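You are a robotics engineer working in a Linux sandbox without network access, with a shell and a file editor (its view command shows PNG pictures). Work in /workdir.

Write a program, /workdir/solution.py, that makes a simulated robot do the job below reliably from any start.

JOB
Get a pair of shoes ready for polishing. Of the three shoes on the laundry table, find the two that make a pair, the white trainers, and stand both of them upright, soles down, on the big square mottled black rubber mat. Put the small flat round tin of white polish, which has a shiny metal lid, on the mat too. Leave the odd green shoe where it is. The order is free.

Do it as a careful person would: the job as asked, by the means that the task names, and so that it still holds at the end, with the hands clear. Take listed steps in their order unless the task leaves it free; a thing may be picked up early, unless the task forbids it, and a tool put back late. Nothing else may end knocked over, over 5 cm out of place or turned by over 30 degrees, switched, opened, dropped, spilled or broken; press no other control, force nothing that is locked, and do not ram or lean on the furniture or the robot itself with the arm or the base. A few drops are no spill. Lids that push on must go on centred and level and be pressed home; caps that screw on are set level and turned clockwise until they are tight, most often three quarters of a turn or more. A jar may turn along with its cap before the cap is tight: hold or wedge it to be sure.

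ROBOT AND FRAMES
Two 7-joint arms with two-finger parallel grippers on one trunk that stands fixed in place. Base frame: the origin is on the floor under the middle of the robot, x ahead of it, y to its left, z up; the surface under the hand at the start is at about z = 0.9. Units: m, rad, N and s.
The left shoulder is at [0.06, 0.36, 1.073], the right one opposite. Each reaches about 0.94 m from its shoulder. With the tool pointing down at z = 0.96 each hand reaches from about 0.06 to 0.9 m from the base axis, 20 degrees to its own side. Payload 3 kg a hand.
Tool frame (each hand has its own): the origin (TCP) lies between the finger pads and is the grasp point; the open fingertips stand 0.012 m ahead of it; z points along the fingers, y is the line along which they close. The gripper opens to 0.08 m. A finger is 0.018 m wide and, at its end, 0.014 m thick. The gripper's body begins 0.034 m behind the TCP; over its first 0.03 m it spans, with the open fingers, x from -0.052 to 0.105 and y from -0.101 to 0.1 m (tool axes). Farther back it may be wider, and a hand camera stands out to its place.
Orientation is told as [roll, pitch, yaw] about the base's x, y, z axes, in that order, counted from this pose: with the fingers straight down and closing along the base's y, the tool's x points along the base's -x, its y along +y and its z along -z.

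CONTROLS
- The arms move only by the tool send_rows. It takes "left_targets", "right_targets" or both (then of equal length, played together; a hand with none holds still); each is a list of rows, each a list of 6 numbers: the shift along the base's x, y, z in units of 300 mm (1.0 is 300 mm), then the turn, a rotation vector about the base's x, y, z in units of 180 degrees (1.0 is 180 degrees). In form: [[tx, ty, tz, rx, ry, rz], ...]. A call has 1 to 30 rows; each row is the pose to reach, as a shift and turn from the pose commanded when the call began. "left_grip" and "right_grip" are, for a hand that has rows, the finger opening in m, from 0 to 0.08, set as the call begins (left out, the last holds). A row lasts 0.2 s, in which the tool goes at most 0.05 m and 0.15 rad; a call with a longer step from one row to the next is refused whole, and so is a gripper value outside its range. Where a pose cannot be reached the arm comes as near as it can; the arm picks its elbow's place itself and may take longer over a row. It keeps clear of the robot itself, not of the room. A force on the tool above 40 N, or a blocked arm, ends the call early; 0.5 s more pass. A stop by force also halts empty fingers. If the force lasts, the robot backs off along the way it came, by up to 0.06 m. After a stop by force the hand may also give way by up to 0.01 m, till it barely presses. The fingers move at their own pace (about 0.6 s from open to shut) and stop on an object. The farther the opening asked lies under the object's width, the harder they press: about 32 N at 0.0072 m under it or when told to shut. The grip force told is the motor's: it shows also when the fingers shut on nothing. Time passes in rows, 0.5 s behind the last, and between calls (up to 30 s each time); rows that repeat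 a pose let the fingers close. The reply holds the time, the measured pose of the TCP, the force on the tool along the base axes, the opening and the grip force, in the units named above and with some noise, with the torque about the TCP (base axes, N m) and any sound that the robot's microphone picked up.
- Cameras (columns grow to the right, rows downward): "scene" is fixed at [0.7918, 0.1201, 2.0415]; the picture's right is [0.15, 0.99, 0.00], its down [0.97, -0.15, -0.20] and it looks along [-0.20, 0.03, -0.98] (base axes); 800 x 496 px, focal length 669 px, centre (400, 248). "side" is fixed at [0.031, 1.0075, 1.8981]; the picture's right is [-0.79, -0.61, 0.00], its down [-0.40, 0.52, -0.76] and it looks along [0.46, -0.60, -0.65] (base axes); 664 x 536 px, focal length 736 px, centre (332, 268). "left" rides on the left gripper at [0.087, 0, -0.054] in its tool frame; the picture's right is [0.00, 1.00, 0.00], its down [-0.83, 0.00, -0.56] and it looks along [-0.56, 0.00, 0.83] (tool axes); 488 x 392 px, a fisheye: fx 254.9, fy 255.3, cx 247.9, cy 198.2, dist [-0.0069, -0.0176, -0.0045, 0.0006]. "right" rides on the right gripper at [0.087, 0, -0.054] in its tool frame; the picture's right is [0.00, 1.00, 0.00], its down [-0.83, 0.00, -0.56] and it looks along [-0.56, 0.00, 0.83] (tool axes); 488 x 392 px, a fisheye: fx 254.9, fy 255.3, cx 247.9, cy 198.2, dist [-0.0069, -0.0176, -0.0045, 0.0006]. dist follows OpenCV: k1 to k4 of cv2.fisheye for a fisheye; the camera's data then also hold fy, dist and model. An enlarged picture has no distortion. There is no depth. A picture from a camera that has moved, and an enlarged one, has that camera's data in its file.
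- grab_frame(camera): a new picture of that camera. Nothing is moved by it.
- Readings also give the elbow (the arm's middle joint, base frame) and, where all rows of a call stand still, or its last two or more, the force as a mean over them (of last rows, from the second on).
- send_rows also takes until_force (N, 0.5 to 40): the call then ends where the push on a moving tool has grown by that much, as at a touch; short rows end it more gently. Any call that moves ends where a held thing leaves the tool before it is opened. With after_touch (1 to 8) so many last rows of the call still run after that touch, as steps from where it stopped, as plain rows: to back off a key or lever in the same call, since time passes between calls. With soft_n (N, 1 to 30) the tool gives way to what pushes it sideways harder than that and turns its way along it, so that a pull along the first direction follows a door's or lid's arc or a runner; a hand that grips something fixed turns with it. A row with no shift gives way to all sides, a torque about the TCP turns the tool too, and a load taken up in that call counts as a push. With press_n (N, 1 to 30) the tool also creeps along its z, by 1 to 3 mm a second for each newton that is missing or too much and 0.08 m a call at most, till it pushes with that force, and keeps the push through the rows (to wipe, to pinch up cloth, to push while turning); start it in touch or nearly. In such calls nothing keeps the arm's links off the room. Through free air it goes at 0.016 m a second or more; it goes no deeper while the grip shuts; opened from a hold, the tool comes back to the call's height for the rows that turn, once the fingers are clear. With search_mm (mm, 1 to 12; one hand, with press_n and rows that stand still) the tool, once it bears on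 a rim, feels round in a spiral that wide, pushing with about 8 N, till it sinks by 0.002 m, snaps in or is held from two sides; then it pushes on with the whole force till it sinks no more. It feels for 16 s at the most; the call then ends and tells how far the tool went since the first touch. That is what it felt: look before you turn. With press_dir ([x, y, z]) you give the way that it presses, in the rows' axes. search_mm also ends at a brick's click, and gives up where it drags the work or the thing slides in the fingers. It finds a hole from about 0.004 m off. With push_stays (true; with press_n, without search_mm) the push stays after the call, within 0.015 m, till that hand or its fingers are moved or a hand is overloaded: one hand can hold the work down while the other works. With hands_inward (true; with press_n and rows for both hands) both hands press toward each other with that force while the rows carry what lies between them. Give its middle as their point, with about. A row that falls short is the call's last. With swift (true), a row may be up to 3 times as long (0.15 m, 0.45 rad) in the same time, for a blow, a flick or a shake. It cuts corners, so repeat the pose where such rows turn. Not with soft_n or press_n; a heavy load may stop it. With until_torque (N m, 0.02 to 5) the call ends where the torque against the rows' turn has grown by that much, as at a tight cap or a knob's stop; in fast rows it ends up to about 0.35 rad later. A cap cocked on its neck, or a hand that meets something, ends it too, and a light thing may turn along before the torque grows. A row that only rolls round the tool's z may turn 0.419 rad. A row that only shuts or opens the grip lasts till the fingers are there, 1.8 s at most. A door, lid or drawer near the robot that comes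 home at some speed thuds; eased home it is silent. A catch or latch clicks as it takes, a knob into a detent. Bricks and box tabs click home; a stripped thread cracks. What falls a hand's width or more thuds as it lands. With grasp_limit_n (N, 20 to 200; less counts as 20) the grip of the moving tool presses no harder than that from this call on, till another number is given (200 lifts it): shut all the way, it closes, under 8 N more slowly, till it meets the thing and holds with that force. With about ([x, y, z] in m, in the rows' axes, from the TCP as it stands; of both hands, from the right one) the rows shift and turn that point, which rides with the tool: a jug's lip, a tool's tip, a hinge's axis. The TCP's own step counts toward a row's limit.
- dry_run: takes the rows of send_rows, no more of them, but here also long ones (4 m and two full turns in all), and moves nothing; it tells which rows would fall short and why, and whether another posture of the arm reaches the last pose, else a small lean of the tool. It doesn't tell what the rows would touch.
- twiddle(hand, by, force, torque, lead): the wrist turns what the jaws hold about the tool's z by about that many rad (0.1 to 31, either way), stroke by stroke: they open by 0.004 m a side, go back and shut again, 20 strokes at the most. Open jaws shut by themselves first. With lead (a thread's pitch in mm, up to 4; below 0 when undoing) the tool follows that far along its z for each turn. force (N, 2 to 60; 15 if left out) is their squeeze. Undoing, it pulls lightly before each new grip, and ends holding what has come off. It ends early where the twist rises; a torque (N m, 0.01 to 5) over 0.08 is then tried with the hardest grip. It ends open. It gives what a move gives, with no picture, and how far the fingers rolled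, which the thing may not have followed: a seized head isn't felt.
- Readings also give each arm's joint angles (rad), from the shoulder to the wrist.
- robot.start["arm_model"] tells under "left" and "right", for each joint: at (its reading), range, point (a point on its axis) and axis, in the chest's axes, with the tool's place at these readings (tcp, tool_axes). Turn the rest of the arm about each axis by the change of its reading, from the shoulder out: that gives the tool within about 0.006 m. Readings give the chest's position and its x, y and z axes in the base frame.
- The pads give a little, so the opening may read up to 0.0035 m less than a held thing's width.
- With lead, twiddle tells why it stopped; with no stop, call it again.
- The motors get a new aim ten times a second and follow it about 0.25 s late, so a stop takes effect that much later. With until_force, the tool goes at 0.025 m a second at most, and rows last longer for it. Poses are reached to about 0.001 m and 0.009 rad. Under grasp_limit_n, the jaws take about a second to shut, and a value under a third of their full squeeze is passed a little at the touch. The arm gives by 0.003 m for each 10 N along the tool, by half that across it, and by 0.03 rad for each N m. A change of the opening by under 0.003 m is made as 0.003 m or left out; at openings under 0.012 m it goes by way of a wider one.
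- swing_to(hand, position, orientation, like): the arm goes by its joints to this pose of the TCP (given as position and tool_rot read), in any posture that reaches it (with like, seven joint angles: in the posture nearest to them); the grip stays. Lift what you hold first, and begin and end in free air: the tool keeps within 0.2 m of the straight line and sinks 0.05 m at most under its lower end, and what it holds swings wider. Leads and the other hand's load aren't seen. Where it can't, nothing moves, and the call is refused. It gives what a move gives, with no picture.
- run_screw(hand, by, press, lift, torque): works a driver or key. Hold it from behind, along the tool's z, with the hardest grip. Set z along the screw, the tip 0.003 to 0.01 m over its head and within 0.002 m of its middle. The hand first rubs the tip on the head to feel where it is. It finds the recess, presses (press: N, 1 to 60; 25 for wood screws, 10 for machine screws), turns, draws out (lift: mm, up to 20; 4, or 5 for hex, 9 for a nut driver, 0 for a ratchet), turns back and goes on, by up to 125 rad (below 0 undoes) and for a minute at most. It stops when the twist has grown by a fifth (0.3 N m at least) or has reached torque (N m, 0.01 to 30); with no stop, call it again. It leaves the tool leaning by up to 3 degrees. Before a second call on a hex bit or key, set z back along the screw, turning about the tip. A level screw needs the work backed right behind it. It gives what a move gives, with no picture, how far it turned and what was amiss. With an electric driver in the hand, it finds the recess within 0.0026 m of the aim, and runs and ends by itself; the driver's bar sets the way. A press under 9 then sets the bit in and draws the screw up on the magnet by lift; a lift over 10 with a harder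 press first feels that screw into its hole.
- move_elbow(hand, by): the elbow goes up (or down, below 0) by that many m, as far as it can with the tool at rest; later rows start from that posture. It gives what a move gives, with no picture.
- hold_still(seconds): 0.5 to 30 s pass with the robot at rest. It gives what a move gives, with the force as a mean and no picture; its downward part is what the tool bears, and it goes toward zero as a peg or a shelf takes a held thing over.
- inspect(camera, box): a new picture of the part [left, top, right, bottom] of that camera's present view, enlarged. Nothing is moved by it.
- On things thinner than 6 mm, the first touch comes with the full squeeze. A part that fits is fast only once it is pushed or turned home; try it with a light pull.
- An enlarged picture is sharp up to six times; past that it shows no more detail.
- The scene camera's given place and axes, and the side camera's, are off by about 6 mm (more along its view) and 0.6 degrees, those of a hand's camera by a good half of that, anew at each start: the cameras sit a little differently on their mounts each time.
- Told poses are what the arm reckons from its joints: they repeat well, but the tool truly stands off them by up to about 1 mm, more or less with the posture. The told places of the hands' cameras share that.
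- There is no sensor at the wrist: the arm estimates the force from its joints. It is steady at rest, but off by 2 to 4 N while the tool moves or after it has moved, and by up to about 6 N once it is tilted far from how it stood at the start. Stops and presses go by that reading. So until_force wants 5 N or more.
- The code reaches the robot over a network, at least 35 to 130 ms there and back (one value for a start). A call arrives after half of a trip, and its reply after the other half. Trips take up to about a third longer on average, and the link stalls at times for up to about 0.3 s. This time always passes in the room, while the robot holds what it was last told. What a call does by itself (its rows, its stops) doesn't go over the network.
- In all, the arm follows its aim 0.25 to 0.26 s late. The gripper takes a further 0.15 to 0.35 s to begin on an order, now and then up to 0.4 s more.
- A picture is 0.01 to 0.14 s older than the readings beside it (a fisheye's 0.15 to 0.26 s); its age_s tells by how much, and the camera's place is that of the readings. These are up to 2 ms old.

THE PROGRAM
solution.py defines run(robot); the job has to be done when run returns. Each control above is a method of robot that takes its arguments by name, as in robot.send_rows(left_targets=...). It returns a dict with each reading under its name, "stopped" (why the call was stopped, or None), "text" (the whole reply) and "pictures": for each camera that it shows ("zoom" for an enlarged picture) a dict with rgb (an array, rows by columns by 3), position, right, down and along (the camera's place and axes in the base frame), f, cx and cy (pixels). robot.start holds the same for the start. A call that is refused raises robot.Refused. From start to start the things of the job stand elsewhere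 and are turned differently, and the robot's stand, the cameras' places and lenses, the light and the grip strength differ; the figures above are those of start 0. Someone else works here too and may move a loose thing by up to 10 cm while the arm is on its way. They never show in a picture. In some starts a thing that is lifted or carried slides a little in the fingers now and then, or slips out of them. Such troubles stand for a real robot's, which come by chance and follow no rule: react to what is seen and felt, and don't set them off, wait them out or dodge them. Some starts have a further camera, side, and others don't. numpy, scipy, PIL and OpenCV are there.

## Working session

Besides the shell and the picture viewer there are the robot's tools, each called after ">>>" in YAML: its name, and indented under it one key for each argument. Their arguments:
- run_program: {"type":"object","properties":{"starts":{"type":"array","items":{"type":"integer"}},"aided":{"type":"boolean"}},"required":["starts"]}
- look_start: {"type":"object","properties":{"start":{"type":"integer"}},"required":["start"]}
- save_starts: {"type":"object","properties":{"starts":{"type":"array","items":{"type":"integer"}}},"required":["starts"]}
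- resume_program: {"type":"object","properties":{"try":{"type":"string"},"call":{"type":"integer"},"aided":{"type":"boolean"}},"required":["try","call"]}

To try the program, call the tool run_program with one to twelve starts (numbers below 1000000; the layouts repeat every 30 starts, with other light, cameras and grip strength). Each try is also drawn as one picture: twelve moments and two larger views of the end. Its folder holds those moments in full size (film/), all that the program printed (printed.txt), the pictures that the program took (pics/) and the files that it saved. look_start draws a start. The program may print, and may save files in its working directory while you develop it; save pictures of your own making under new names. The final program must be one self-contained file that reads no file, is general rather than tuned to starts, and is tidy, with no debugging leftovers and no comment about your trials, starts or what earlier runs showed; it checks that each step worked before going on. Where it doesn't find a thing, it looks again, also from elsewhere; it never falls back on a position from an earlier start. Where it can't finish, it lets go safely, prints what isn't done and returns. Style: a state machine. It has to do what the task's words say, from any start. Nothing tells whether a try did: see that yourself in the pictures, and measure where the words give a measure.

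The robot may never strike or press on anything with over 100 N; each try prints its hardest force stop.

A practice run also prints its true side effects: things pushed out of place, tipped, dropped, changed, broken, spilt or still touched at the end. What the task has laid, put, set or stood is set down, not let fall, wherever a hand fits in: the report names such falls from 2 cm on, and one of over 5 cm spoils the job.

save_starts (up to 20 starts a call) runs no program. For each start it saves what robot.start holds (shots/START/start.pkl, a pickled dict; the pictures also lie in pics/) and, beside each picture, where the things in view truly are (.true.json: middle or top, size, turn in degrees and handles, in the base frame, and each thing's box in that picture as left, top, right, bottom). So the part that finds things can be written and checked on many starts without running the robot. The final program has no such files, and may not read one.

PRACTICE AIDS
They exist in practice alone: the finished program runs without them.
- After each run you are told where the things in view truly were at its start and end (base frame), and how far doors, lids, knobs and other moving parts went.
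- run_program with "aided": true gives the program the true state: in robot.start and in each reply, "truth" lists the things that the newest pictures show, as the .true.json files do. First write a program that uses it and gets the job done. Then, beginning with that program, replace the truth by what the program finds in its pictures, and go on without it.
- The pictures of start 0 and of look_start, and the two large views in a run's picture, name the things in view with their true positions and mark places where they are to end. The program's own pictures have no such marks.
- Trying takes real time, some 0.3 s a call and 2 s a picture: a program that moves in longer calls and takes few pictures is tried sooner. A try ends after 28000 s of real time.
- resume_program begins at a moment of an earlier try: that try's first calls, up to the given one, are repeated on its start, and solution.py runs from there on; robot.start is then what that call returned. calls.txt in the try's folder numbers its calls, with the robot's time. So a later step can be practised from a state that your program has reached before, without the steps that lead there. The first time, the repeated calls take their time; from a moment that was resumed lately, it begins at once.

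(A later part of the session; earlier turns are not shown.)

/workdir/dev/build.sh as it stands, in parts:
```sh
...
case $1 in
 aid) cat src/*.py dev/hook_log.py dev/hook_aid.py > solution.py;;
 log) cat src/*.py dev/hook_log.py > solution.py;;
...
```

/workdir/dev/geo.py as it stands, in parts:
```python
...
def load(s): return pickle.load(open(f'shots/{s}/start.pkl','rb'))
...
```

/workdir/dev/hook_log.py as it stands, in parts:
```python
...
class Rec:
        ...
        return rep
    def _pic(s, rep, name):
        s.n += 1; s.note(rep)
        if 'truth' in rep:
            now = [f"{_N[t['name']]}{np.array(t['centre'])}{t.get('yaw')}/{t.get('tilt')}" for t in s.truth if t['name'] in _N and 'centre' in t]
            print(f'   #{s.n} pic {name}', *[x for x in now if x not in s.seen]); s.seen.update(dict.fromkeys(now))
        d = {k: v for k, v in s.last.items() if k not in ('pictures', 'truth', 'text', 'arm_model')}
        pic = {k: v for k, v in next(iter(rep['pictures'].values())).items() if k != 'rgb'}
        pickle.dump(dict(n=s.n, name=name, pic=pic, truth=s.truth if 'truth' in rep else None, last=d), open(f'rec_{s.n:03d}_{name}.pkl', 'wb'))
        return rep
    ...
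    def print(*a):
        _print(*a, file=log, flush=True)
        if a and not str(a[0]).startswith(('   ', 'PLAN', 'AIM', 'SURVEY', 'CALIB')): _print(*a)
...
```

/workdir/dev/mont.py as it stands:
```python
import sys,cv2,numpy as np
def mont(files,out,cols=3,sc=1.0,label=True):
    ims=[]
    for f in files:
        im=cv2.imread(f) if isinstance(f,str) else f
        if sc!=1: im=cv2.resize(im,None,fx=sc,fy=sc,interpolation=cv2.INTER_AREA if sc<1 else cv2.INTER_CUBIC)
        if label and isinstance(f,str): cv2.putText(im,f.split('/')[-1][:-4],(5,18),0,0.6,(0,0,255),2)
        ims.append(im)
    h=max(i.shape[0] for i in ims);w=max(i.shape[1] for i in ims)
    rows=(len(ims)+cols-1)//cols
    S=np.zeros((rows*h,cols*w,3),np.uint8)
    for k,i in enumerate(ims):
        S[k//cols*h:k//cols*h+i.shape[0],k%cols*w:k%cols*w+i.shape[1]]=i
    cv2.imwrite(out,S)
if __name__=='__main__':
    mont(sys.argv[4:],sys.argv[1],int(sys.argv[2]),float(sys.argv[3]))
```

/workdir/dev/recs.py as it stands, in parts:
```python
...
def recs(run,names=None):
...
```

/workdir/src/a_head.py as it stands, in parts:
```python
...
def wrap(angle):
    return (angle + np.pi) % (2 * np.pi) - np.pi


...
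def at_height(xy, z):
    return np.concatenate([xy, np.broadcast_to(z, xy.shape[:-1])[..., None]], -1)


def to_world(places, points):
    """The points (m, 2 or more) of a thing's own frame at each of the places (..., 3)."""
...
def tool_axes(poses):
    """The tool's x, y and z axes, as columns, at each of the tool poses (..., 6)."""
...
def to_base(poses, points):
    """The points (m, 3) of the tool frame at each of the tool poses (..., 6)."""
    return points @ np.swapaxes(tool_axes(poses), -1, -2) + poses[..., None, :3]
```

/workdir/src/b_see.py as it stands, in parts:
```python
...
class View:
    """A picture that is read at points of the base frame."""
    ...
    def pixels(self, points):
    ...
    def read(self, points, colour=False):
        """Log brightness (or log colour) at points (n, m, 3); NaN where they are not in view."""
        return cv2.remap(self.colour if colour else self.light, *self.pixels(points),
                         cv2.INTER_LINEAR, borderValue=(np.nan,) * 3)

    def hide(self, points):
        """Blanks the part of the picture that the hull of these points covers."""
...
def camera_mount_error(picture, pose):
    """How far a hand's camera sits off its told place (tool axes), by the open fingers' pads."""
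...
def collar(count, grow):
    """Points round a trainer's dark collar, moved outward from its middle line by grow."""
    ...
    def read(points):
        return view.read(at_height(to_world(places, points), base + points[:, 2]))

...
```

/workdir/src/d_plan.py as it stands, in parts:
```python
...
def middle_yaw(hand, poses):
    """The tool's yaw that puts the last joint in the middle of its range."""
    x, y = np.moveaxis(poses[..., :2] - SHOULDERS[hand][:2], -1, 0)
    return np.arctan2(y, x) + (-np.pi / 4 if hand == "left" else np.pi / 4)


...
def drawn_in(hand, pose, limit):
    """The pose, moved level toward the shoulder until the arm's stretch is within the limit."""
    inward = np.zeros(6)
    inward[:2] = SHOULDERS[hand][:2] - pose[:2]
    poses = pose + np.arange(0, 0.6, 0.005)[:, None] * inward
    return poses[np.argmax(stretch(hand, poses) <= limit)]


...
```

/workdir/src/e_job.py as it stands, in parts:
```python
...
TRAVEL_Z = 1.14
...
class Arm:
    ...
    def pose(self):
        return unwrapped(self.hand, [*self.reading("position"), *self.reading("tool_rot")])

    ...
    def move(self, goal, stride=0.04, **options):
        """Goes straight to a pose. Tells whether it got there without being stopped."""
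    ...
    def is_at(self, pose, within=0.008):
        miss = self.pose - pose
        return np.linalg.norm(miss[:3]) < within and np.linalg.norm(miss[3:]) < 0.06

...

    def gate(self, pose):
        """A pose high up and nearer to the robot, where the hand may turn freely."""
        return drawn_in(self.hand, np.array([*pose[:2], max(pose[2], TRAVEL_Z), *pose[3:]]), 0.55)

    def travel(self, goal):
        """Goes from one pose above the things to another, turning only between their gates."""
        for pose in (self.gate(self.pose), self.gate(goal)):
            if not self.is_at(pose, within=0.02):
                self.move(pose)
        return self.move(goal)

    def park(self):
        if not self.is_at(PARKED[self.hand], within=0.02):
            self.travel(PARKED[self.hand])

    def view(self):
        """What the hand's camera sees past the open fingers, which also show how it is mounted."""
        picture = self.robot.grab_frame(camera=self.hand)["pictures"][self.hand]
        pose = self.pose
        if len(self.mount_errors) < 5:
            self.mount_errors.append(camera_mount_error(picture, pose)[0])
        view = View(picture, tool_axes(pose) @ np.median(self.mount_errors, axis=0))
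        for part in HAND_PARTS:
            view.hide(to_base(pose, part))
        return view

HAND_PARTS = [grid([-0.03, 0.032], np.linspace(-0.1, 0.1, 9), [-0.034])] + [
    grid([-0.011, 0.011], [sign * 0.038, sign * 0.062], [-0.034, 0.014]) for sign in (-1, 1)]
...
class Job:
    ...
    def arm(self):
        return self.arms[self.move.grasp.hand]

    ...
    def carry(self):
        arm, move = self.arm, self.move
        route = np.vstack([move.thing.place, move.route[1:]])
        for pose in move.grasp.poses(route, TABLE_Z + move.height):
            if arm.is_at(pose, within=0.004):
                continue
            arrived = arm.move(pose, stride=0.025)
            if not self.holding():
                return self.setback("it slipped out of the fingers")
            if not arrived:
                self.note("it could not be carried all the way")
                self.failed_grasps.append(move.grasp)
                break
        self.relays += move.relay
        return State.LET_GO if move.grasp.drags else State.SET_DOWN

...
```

```bash
cd /workdir; grep -h SHORT runs/009*/log.txt runs/010*/log.txt | cut -c1-1500; for r in 009_start9 009_start12 010_start13 010_start18 010_start19; do echo == $r; grep -v "SURVEY\|^AIM.*GRIP\|pic \(left\|right\)$" runs/$r/log.txt | sed 's/ T \[[^]]*\]//; s/; cp.*//; s/stopped in row//' | grep -B7 -A1 "slipped\|met some" | cut -c1-200; done
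```

```text
   SHORT [ 0.55  -0.09   0.955  0.     0.    -0.768] [ 0.552 -0.08   0.956  0.001 -0.003 -0.764] "clock: 126.0\nleft_position: [0.5522, -0.0798, 0.9555]\nleft_tool_rot: [0.001, -0.003, -0.764]\nleft_wrist_force: [1.6, 0.1, -0.4]\nleft_torque: [-0.19, 0.18, -0.12]\nleft_gripper_width: 0.0694\nleft_grip_force: 43.0\nleft_joint angles: [2.857, -1.347, -1.555, 1.653, -1.349, 1.566, 0.606]\nleft_elbow: [0.3791, 0.367, 1.145]\nleft hand out of reach, approached as far as the arm can: row 21 (row 21: joint 1 at its end (1 is at the shoulder); short by 0.01 m and 0.0 rad)\nright_position: [0.3302, -0.4801, 1.1614]\nright_tool_rot: [0.002, 0.002, -0.003]\nright_wrist_force: [1.0, -0.3, -0.9]\nright_torque: [0.0, 0.19, 0.05]\nright_gripper_width: 0.0799\nright_grip_force: 0.1\nright_joint angles: [0.112, -0.929, -0.372, 2.559, -0.295, 1.485, -0.089]\nright_elbow: [-0.143, -0.4128, 1.3239]\nleft joints allow a turn about the tool's z of: [4.189, -1.396]\nchest position: [0.0, 0.0002, 1.0729]\nchest axes: [[1.0, 0.0, 0.0], [0.0, 1.0, 0.0], [0.0, 0.0, 1.0]]"
   SHORT [ 0.552 -0.08   1.028  0.001 -0.003 -0.764] [ 0.552 -0.078  0.996  0.002 -0.005 -0.756] "clock: 133.1\nleft_position: [0.5525, -0.0781, 0.9959]\nleft_tool_rot: [0.002, -0.005, -0.756]\nleft_wrist_force: [0.4, -0.3, -0.4]\nleft_torque: [-0.01, 0.01, -0.21]\nleft_gripper_width: 0.0799\nleft_grip_force: 0.0\nleft_joint angles: [2.857, -1.236, -1.559, 1.627, -1.239, 1.56, 0.586]\nleft_elbow: [0.3692, 0.365, 1.178]\nleft hand out of reach, approached as far as the arm can: row 6 (row 6: joint 1 at its end (1 is at the shoulder); short by 0.006 m and 0.0 rad)\nright_position: [0.3301, -0.4801, 1.1613]\nright_tool_rot: [0.002, 0.004, -0.003]\nright_wrist_force: [0.5, 0.0, -1.4]\nright_torque: [-0.07, 0.14, 0.05]\nright_gripper_width: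 0.0799\nright_grip_force: 0.0\nright_joint angles: [0.11, -0.929, -0.372, 2.559, -0.295, 1.485, -0.089]\nright_elbow: [-0.143, -0.4128, 1.3239]\nleft joints allow a turn about the tool's z of: [4.189, -1.396]\nchest position: [0.0, 0.0002, 1.0729]\nchest axes: [[1.0, 0.0, 0.0], [0.0, 1.0, 0.0], [0.0, 0.0, 1.0]]"
   SHORT [ 0.552 -0.08   1.08   0.001 -0.003 -0.764] [ 0.554 -0.077  1.015  0.002 -0.005 -0.756] "clock: 133.9\nleft_position: [0.5544, -0.0771, 1.0151]\nleft_tool_rot: [0.002, -0.005, -0.756]\nleft_wrist_force: [1.5, -0.1, 0.3]\nleft_torque: [-0.02, 0.02, -0.08]\nleft_gripper_width: 0.0799\nleft_grip_force: 0.0\nleft_joint angles: [2.857, -1.189, -1.559, 1.607, -1.194, 1.566, 0.569]\nleft_elbow: [0.364, 0.363, 1.192]\nleft hand out of reach, approached as far as the arm can: row 1 (row 1: joint 1 at its end (1 is at the shoulder); short by 0.009 m and 0.0 rad)\nright_position: [0.33, -0.4801, 1.1614]\nright_tool_rot: [0.002, 0.004, -0.003]\nright_wrist_force: [-0.5, -0.8, -1.1]\nright_torque: [0.03, 0.0, 0.05]\nright_gripper_width: 0.0799\nright_grip_force: 0.1\nright_joint angles: [0.11, -0.929, -0.372, 2.557, -0.295, 1.485, -0.089]\nright_elbow: [-0.143, -0.4128, 1.3239]\nleft joints allow a turn about the tool's z of: [4.189, -1.396]\nchest position: [-0.0001, 0.0002, 1.0729]\nchest axes: [[1.0, 0.0, 0.0001], [0.0, 1.0, 0.0], [-0.0001, 0.0, 1.0]]"
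== 009_start9
   #33 pic scene trainer[ 0.619 -0.281  0.953]-14.0/0
PLAN trainer left turn 3 p 0.00 r 0.11 drag False h 0.04 relay False cost 4.3 [0.599 0.28  1.588] [0.625 0.062 0.733] [0.625 0.062 0.733] [ 0.651 -0.157 -0.122]
   #40 t=75.7 left [0.5986, 0.2276, 0.9759] [0.112, -0.002, -1.55] w 0.0796 F [0.8, -0.8, 0.5] 
   #41 t=78.7 left [0.5979, 0.262, 0.9659] [0.114, -0.002, -1.55] w 0.0798 F [1.1, -2.0, 0.8] 
   #42 t=80.6 left [0.5974, 0.2618, 0.9662] [0.117, 0.0, -1.552] w 0.0673 F [-2.4, -0.9, 3.9] 
   #43 t=81.7 left [0.5973, 0.2622, 1.0045] [0.105, 0.0, -1.551] w 0.0673 F [-0.8, -1.4, -6.3] 
   #44 t=84.0 left [0.6053, 0.1467, 1.0056] [0.105, 0.001, -2.021] w 0.0 F [-0.8, -2.4, 0.5]  8 (left hand): the held thing left the tool
trainer: it slipped out of the fingers
   #51 pic scene trainer[0.608 0.205 0.945]75.0/0
PLAN trainer right turn 0 p 0.00 r -0.11 drag False h 0.04 relay False cost 3.7 [0.608 0.205 1.309] [0.639 0.018 0.593] [0.639 0.018 0.593] [ 0.67  -0.169 -0.122]
   #58 t=108.9 right [0.5918, 0.1533, 0.9754] [-0.119, 0.004, 1.304] w 0.08 F [-1.0, -1.7, 1.6] 
   #59 t=112.0 right [0.6026, 0.1881, 0.9649] [-0.105, -0.004, 1.31] w 0.08 F [-0.8, -3.7, 1.5] 
   #60 t=114.5 right [0.6024, 0.188, 0.9652] [-0.11, -0.002, 1.311] w 0.0673 F [-1.7, -3.0, 0.7] 
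   #61 t=116.2 right [0.6022, 0.1882, 1.0064] [-0.107, 0.0, 1.31] w 0.0673 F [1.3, -1.6, -5.8] 
   #62 t=117.8 right [0.6122, 0.1026, 1.008] [-0.103, -0.002, 0.963] w 0.0 F [-0.9, 0.8, 2.1]  6 (right hand): the held thing left the tool
trainer: it slipped out of the fingers
   #69 pic scene trainer[0.624 0.156 0.949]64.0/2
== 009_start12
   #26 t=46.1 right [0.7244, -0.3838, 0.9762] [0.0, -0.242, 0.089] w 0.0667 F [-0.6, -1.5, -4.9]  13 (right hand): TOUCH
   #33 pic scene trainer[ 0.706 -0.385  0.953]-175.0/0
PLAN trainer left turn 0 p 0.24 r 0.00 drag False h 0.04 relay True cost 6.6 [ 0.801  0.353 -2.513] [ 0.716  0.206 -2.827] [ 0.716  0.206 -2.827] [ 0.63   0.06  -3.142]
   #40 t=75.2 left [0.8444, 0.3841, 0.978] [0.0, 0.237, -2.513] w 0.08 F [-0.4, 1.9, 2.3] 
   #41 t=78.3 left [0.816, 0.3643, 0.9673] [0.0, 0.237, -2.513] w 0.08 F [1.3, 2.1, 0.9] 
   #42 t=80.1 left [0.8159, 0.364, 0.968] [0.001, 0.237, -2.511] w 0.0667 F [-1.5, 3.6, 3.8] 
   #43 t=81.3 left [0.8149, 0.3634, 1.0078] [0.004, 0.246, -2.511] w 0.0257 F [-0.5, 0.8, 1.1]  2 (left hand): the held thing left the tool
trainer: it slipped out of the fingers
   #50 pic scene trainer[0.8   0.349 0.945]-145.0/0
PLAN trainer left turn 3 p -0.24 r 0.00 drag False h 0.04 relay True cost 6.6 [ 0.8    0.349 -2.531] [ 0.715  0.204 -2.836] [ 0.715  0.204 -2.836] [ 0.63   0.06  -3.142]
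   #57 t=111.9 left [0.8437, 0.3794, 0.9778] [0.005, -0.241, 0.609] w 0.08 F [0.5, 2.0, 2.6] 
   #58 t=115.1 left [0.815, 0.3593, 0.9681] [0.005, -0.241, 0.609] w 0.08 F [1.1, 2.5, 1.9] 
   #59 t=117.1 left [0.8142, 0.359, 0.9683] [0.0, -0.241, 0.609] w 0.0667 F [1.1, 1.4, 2.4] 
   #60 t=118.0 left [0.8155, 0.3595, 1.0063] [0.002, -0.241, 0.609] w 0.0667 F [-0.5, 1.4, -5.7] 
   #61 t=120.5 left [0.7318, 0.2098, 1.0093] [-0.002, -0.232, 0.309] w 0.017 F [0.0, 2.7, 0.4]  7 (left hand): the held thing left the tool
trainer: it slipped out of the fingers
   #68 pic scene trainer[0.732 0.236 0.945]-159.0/0
--
   #108 pic scene trainer[ 0.694 -0.258  0.953]-175.0/0
PLAN tin left turn 0 p 0.00 r 0.00 drag False h 0.04 relay False cost 1.6 [0.602 0.404 1.047] [0.593 0.134 0.175] [0.593 0.134 0.175] [ 0.584 -0.136 -0.698]
   #115 t=226.6 left [0.6021, 0.4041, 0.9304] [-0.004, -0.002, 1.047] w 0.0797 F [-0.6, 1.4, 1.7] 
   #116 t=228.3 left [0.6022, 0.4039, 0.9147] [-0.002, 0.007, 1.047] w 0.0797 F [-0.5, -0.1, 2.1] 
   #117 t=230.1 left [0.6021, 0.4039, 0.9147] [-0.002, 0.007, 1.047] w 0.0716 F [-0.5, -0.2, 2.1] 
   #118 t=231.1 left [0.6015, 0.4041, 0.9557] [0.007, -0.004, 1.047] w 0.0716 F [0.5, 0.3, -1.5] 
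   #119 t=232.6 left [0.5989, 0.3086, 0.955] [0.004, 0.0, 0.737] w 0.0009 F [1.0, 0.3, 0.8]  5 (left hand): the held thing left the tool
tin: it slipped out of the fingers
   #126 pic scene tin[0.603 0.36  0.912]-116.0/0
PLAN tin left turn 0 p -0.20 r 0.00 drag False h 0.04 relay False cost 1.6 [0.603 0.36  4.974] [0.593 0.112 5.018] [0.593 0.112 5.018] [ 0.584 -0.136  5.061]
   #133 t=255.2 left [0.6031, 0.3601, 0.9333] [0.003, -0.199, -1.311] w 0.0797 F [0.3, 1.7, 1.6] 
   #134 t=257.0 left [0.6026, 0.36, 0.9168] [-0.007, -0.203, -1.302] w 0.0797 F [0.4, -0.2, 3.0] 
   #135 t=259.0 left [0.6026, 0.36, 0.9167] [-0.005, -0.202, -1.302] w 0.0701 F [0.4, -0.2, 2.8] 
   #136 t=259.9 left [0.6031, 0.3602, 0.956] [0.002, -0.197, -1.311] w 0.0701 F [0.4, 1.5, -1.0] 
   #137 t=262.5 left [0.5932, 0.1122, 0.9563] [-0.003, -0.203, -1.267] w 0.0698 F [0.8, 0.0, 0.7] 
   #138 t=264.9 left [0.5852, -0.0958, 0.9563] [0.0, -0.194, -1.229] w 0.0201 F [-0.2, 1.5, 1.1]  9 (left hand): the held thing left the tool
tin: it slipped out of the fingers
   #145 pic scene tin[ 0.59  -0.026  0.912]-110.0/0
PLAN tin right turn 0 p 0.00 r 0.00 drag False h 0.04 relay False cost 0.2 [ 0.59  -0.026  5.498] [ 0.587 -0.081  5.541] [ 0.587 -0.081  5.541] [ 0.584 -0.136  5.585]
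   #152 t=289.9 right [0.5897, -0.0256, 0.9322] [0.002, 0.002, -0.785] w 0.0797 F [0.8, 0.8, -0.2] 
   #153 t=291.9 right [0.5902, -0.0262, 0.9202] [0.0, 0.002, -0.785] w 0.0797 F [0.6, 0.8, 2.0]  6 (right hand): TOUCH
tin: the fingers met something
   #160 pic scene
== 010_start13
PLAN tin left turn 0 p 0.00 r 0.00 drag False h 0.04 relay False cost 1.1 [0.526 0.41  4.974] [0.54  0.41  4.974] [0.54  0.41  4.974] [ 0.534 -0.1    5.009]
   #59 t=117.2 left [0.5266, 0.4102, 0.9298] [0.0, -0.003, -1.304] w 0.0801 F [-0.1, 0.5, 0.5] 
   #60 t=118.9 left [0.5256, 0.4102, 0.9154] [0.0, -0.003, -1.314] w 0.0801 F [-0.5, 1.0, 1.6] 
   #61 t=120.9 left [0.5261, 0.4102, 0.9156] [-0.007, -0.001, -1.314] w 0.0715 F [-0.8, 2.5, 3.8] 
   #62 t=121.9 left [0.5256, 0.41, 0.9545] [0.003, 0.0, -1.314] w 0.0715 F [-1.3, 0.9, -1.6] 
   #63 t=122.8 left [0.5395, 0.4101, 0.9554] [0.003, 0.002, -1.306] w 0.0715 F [-0.5, 0.9, 0.1] 
   #64 t=123.6 left [0.5396, 0.4101, 0.9554] [-0.002, 0.0, -1.307] w 0.0364 F [-0.8, 1.0, 1.6]  1 (left hand): the held thing left the tool
tin: it slipped out of the fingers
   #71 pic scene tin[0.569 0.416 0.912]-29.0/0
== 010_start18
CALIB [0.008 0.004 0.   ]
   #13 pic scene
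PLAN trainer left turn 3 p 0.24 r 0.00 drag False h 0.04 relay False cost 3.3 [0.616 0.3   1.588] [0.622 0.051 0.785] [0.622 0.051 0.785] [ 0.628 -0.199 -0.017]
   #20 t=32.3 left [0.6171, 0.2471, 0.9775] [0.002, 0.241, -1.554] w 0.08 F [-2.0, 0.1, 0.9] 
   #21 t=35.5 left [0.6166, 0.2819, 0.968] [-0.007, 0.237, -1.555] w 0.08 F [-2.0, 0.8, -0.3] 
   #22 t=37.5 left [0.6164, 0.2816, 0.9677] [-0.009, 0.237, -1.555] w 0.0671 F [-3.8, 0.6, 0.7] 
   #23 t=39.0 left [0.6157, 0.2826, 1.0086] [0.009, 0.241, -1.553] w 0.0296 F [-1.8, 0.2, 0.0]  2 (left hand): the held thing left the tool
trainer: it slipped out of the fingers
   #30 pic scene trainer[0.632 0.304 0.945]93.0/0
--
   #50 pic scene trainer[ 0.648 -0.199  0.953]-1.0/0
PLAN trainer left turn 3 p 0.00 r 0.00 drag False h 0.04 relay False cost 3.4 [0.79  0.332 1.902] [0.72  0.126 2.513] [0.72  0.126 2.513] [ 0.65  -0.079  3.124]
   #57 t=106.7 left [0.808, 0.2817, 0.9716] [-0.004, -0.002, -1.241] w 0.08 F [-1.9, 0.3, 2.1] 
   #58 t=109.8 left [0.7958, 0.3153, 0.9607] [-0.004, 0.004, -1.234] w 0.08 F [-2.3, -0.7, 1.9] 
   #59 t=112.2 left [0.7957, 0.3151, 0.9608] [-0.004, 0.004, -1.234] w 0.0671 F [-2.2, -0.4, 2.2] 
   #60 t=113.3 left [0.796, 0.3148, 1.0011] [-0.002, -0.005, -1.243] w 0.0671 F [-1.4, -0.1, -5.1] 
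   #61 t=115.3 left [0.7489, 0.1621, 1.0007] [0.009, 0.001, -0.765] w 0.0 F [-2.3, 0.4, 0.0]  8 (left hand): the held thing left the tool
trainer: it slipped out of the fingers
   #68 pic scene trainer[0.775 0.236 0.945]134.0/0
== 010_start19
   #42 t=74.4 left [0.8168, 0.1881, 1.0116] [-0.11, -0.241, 0.086] w 0.066 F [0.0, 0.4, -6.2] 
   #43 t=76.6 left [0.7521, 0.0192, 1.012] [-0.106, -0.241, 0.045] w 0.066 F [0.3, 0.6, -7.2] 
   #44 t=78.7 left [0.6883, -0.1493, 1.012] [-0.11, -0.241, -0.002] w 0.0655 F [0.6, -0.6, -6.6] 
   #45 t=81.7 left [0.6894, -0.1498, 0.988] [-0.117, -0.236, -0.002] w 0.065 F [-0.2, 1.1, -4.4]  12 (left hand): TOUCH
   #52 pic scene trainer[ 0.67  -0.144  0.953]-179.0/0
PLAN tin left turn 0 p 0.00 r 0.00 drag False h 0.04 relay False cost 0.7 [0.687 0.297 4.974] [0.639 0.138 4.974] [0.639 0.138 4.974] [ 0.59  -0.021  4.974]
   #59 t=108.0 left [0.6871, 0.2973, 0.9373] [0.002, -0.002, -1.312] w 0.08 F [-0.8, -0.1, 1.3]  30 (left hand): TOUCH
tin: the fingers met something
   #66 pic scene tin[0.635 0.24  0.912]12.0/0
```

```bash
cd /workdir; cat > dev/t9.py <<'E'
import glob,pickle,sys,numpy as np
np.set_printoptions(precision=2,suppress=True,linewidth=200)
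n=0
for run in sorted(sum((glob.glob(a) for a in sys.argv[1:]),[])):
    for r in sorted(glob.glob(run+'/rec_*_left.pkl')+glob.glob(run+'/rec_*_right.pkl')):
        d=pickle.load(open(r,'rb')); h=d['name']; L=d['last']; q=np.array(L[h+'_joint angles']); n+=1
        if abs(q[2])>0.7 or abs(q[0])>1.5 or L[h+'_elbow'][2]<1.2: print(r[5:],q,L[h+'_elbow'],L[h+'_position'],L[h+'_tool_rot'])
print(n)
E
python3 dev/t9.py 'runs/00[789]*' 'runs/010*' | awk 'NR%2==1' | head -60
```

```text
008_start16/rec_074_left.pkl [ 1.76 -0.69 -1.54  1.91 -0.72  1.33 -1.13] [0.1792, 0.5409, 1.318] [0.6331, 0.3888, 1.0805] [0.002, 0.004, -1.567]
008_start16/rec_090_left.pkl [ 1.41 -0.98 -1.28  2.15 -0.75  1.37 -1.13] [0.0979, 0.6189, 1.2679] [0.5521, 0.4233, 1.0794] [0.002, -0.201, -1.569]
008_start3/rec_086_left.pkl [ 1.2  -0.7  -1.41  2.04 -0.72  1.31 -0.74] [0.0659, 0.569, 1.3239] [0.543, 0.601, 1.0798] [0.004, 0.003, -0.787]
009_start10/rec_037_left.pkl [ 0.41  0.94 -0.31  0.81  0.26  1.31 -1.63] [0.3461, 0.2639, 1.197] [0.8367, 0.1522, 1.022] [0.113, 0.002, -1.812]
009_start12/rec_165_right.pkl [-0.08  0.36  0.77  1.84 -0.51  1.07  1.69] [0.2308, -0.316, 1.348] [0.5912, -0.0252, 1.0214] [0.0, -0.196, -0.787]
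009_start3/rec_057_left.pkl [ 1.24 -0.61 -1.56  2.12 -0.68  1.13 -0.77] [0.0791, 0.558, 1.3319] [0.5427, 0.6006, 1.0199] [-0.003, -0.004, -0.789]
009_start8/rec_089_left.pkl [ 1.1  -1.02 -1.46  2.14 -1.01  1.17 -0.2 ] [0.014, 0.6341, 1.245] [0.529, 0.659, 1.0218] [0.002, -0.201, -0.262]
010_start13/rec_057_left.pkl [ 1.18 -0.52 -1.22  2.37 -0.57  1.04 -0.99] [0.0811, 0.5119, 1.3609] [0.5259, 0.4098, 1.0206] [0.0, -0.003, -1.313]
010_start13/rec_076_left.pkl [ 1.49 -0.73 -1.49  2.17 -0.58  1.17 -1.52] [0.1253, 0.5721, 1.3129] [0.5693, 0.4155, 1.0203] [0.0, -0.199, -1.832]
010_start19/rec_071_left.pkl [ 0.93  0.22 -0.81  2.01  0.43  0.99 -1.68] [0.1821, 0.297, 1.369] [0.6354, 0.2401, 1.022] [0.006, -0.202, -1.574]
```

```bash
cd /workdir; python3 - <<'E'
s=open('src/e_job.py').read()
a=s.index('    def gate('); b=s.index('    def park(')
s=s[:a]+'''    def gate(self, pose):
        """A pose high up and nearer to the robot, where the arm may swing freely."""
        return drawn_in(self.hand, np.array([*pose[:2], max(pose[2], TRAVEL_Z), *pose[3:]]), 0.59)

    def swing(self, goal):
        """Goes by the joints to a pose, into the posture with the elbow up."""
        side = 1 if self.hand == "left" else -1
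        middle = middle_yaw(self.hand, goal)
        like = [-side * middle - np.pi / 4, 0, 0, 1.8, 0, 1.35, side * (goal[5] - middle) - np.pi / 4]
        try:
            self.reply = self.robot.swing_to(hand=self.hand, position=goal[:3].tolist(),
                                             orientation=wrap(goal[3:]).tolist(), like=like)
        except self.robot.Refused:
            self.move(goal)

    def travel(self, goal):
        """Goes from one pose above the things to another, by way of their gates."""
        self.go_unless_at(self.gate(self.pose))
        self.swing(self.gate(goal))
        return self.go_unless_at(goal)

    def go_unless_at(self, goal, **options):
        return self.is_at(goal, within=0.004) or self.move(goal, **options)

'''+s[b:]
s=s.replace('''            if arm.is_at(pose, within=0.004):
                continue
            arrived = arm.move(pose, stride=0.025)
''','''            arrived = arm.go_unless_at(pose, stride=0.025)
''')
open('src/e_job.py','w').write(s)
s=open('dev/hook_log.py').read()
s=s.replace("    def _pic(s, rep, name):","""    def swing_to(s, **k):
        try: rep = s.r.swing_to(**k)
        except s.r.Refused as e:
            print('   SWING REFUSED', k, e); raise
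        s.last = rep; s.n += 1
        print(f"   #{s.n} t={rep['clock']:.1f} swing", k['hand'], rep[k['hand'] + '_joint angles'], rep['stopped'] or '')
        return rep
    def _pic(s, rep, name):""")
open('dev/hook_log.py','w').write(s)
E
cat > dev/data.py <<'E'
from recs import *
def aided_runs(): return [r for r in sorted(glob.glob('/workdir/runs/*')) if glob.glob(r+'/rec_*') and pickle.load(open(sorted(glob.glob(r+'/rec_*'))[0],'rb'))['truth'] is not None]
def closeups(runs=None):
    out=[]
    for run in runs or aided_runs():
        cache=run+'/mount.pkl'; errs=pickle.load(open(cache,'rb')) if os.path.exists(cache) else None
        D=list(recs(run,['left','right']))
        for d in D:
            h=d['name']; d['pose']=np.r_[d['last'][h+'_position'],d['last'][h+'_tool_rot']]
        if errs is None:
            errs=[camera_mount_error(d['pic'],d['pose']) for d in D]; pickle.dump(errs,open(cache,'wb'))
        for d,e in zip(D,errs):
            d['err']=e; d['mount']=np.median([x[0] for q,x in zip(D,errs) if q['name']==d['name']],axis=0); d['run']=run[14:]
            if d['pose'][2]>1.15: continue
            n,p,z,tilt=min([t for t in d['T'] if t[0] in('tin','trainer')],key=lambda t:np.hypot(*(t[1][:2]-d['pose'][:2])))
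            d.update(kind=n,place=p,base=z,tilt=tilt)
            if np.hypot(*(p[:2]-d['pose'][:2]))<0.08: out.append(d)
    return out
def view_of(d):
    v=View(d['pic'],tool_axes(d['pose'])@d['mount'])
    for part in HAND_PARTS: v.hide(to_base(d['pose'],part))
    return v
E
cat > dev/t10.py <<'E'
from data import *
D=closeups(); print(len(D))
E=np.array([d['err'][0]-d['mount'] for d in D])*1e3; print('mount scatter',E.std(0),abs(E).max(0),'min score',min(d['err'][1] for d in D))
ims=[]
S=[d for d in D if d['kind']=='trainer']
for d in S[::9][:8]+S[5::9][:4]:
    v=view_of(d); im=d['pic']['rgb'][:,:,::-1].copy(); im[np.isnan(v.light)]//=2
    c=collar(32,0); u,w=v.pixels(at_height(to_world(d['place'],c),d['base']+c[:,2]))
    for a,b in zip(u,w): cv2.circle(im,(int(round(a)),int(round(b))),1,(0,0,255),-1)
    ims.append(im)
mont(ims,'dev/m.png',4)
E
python3 dev/t10.py
```

```text
184
mount scatter [2.25  1.872 1.786] [16.25 17.   12.  ] min score 0.42247013250986737
```

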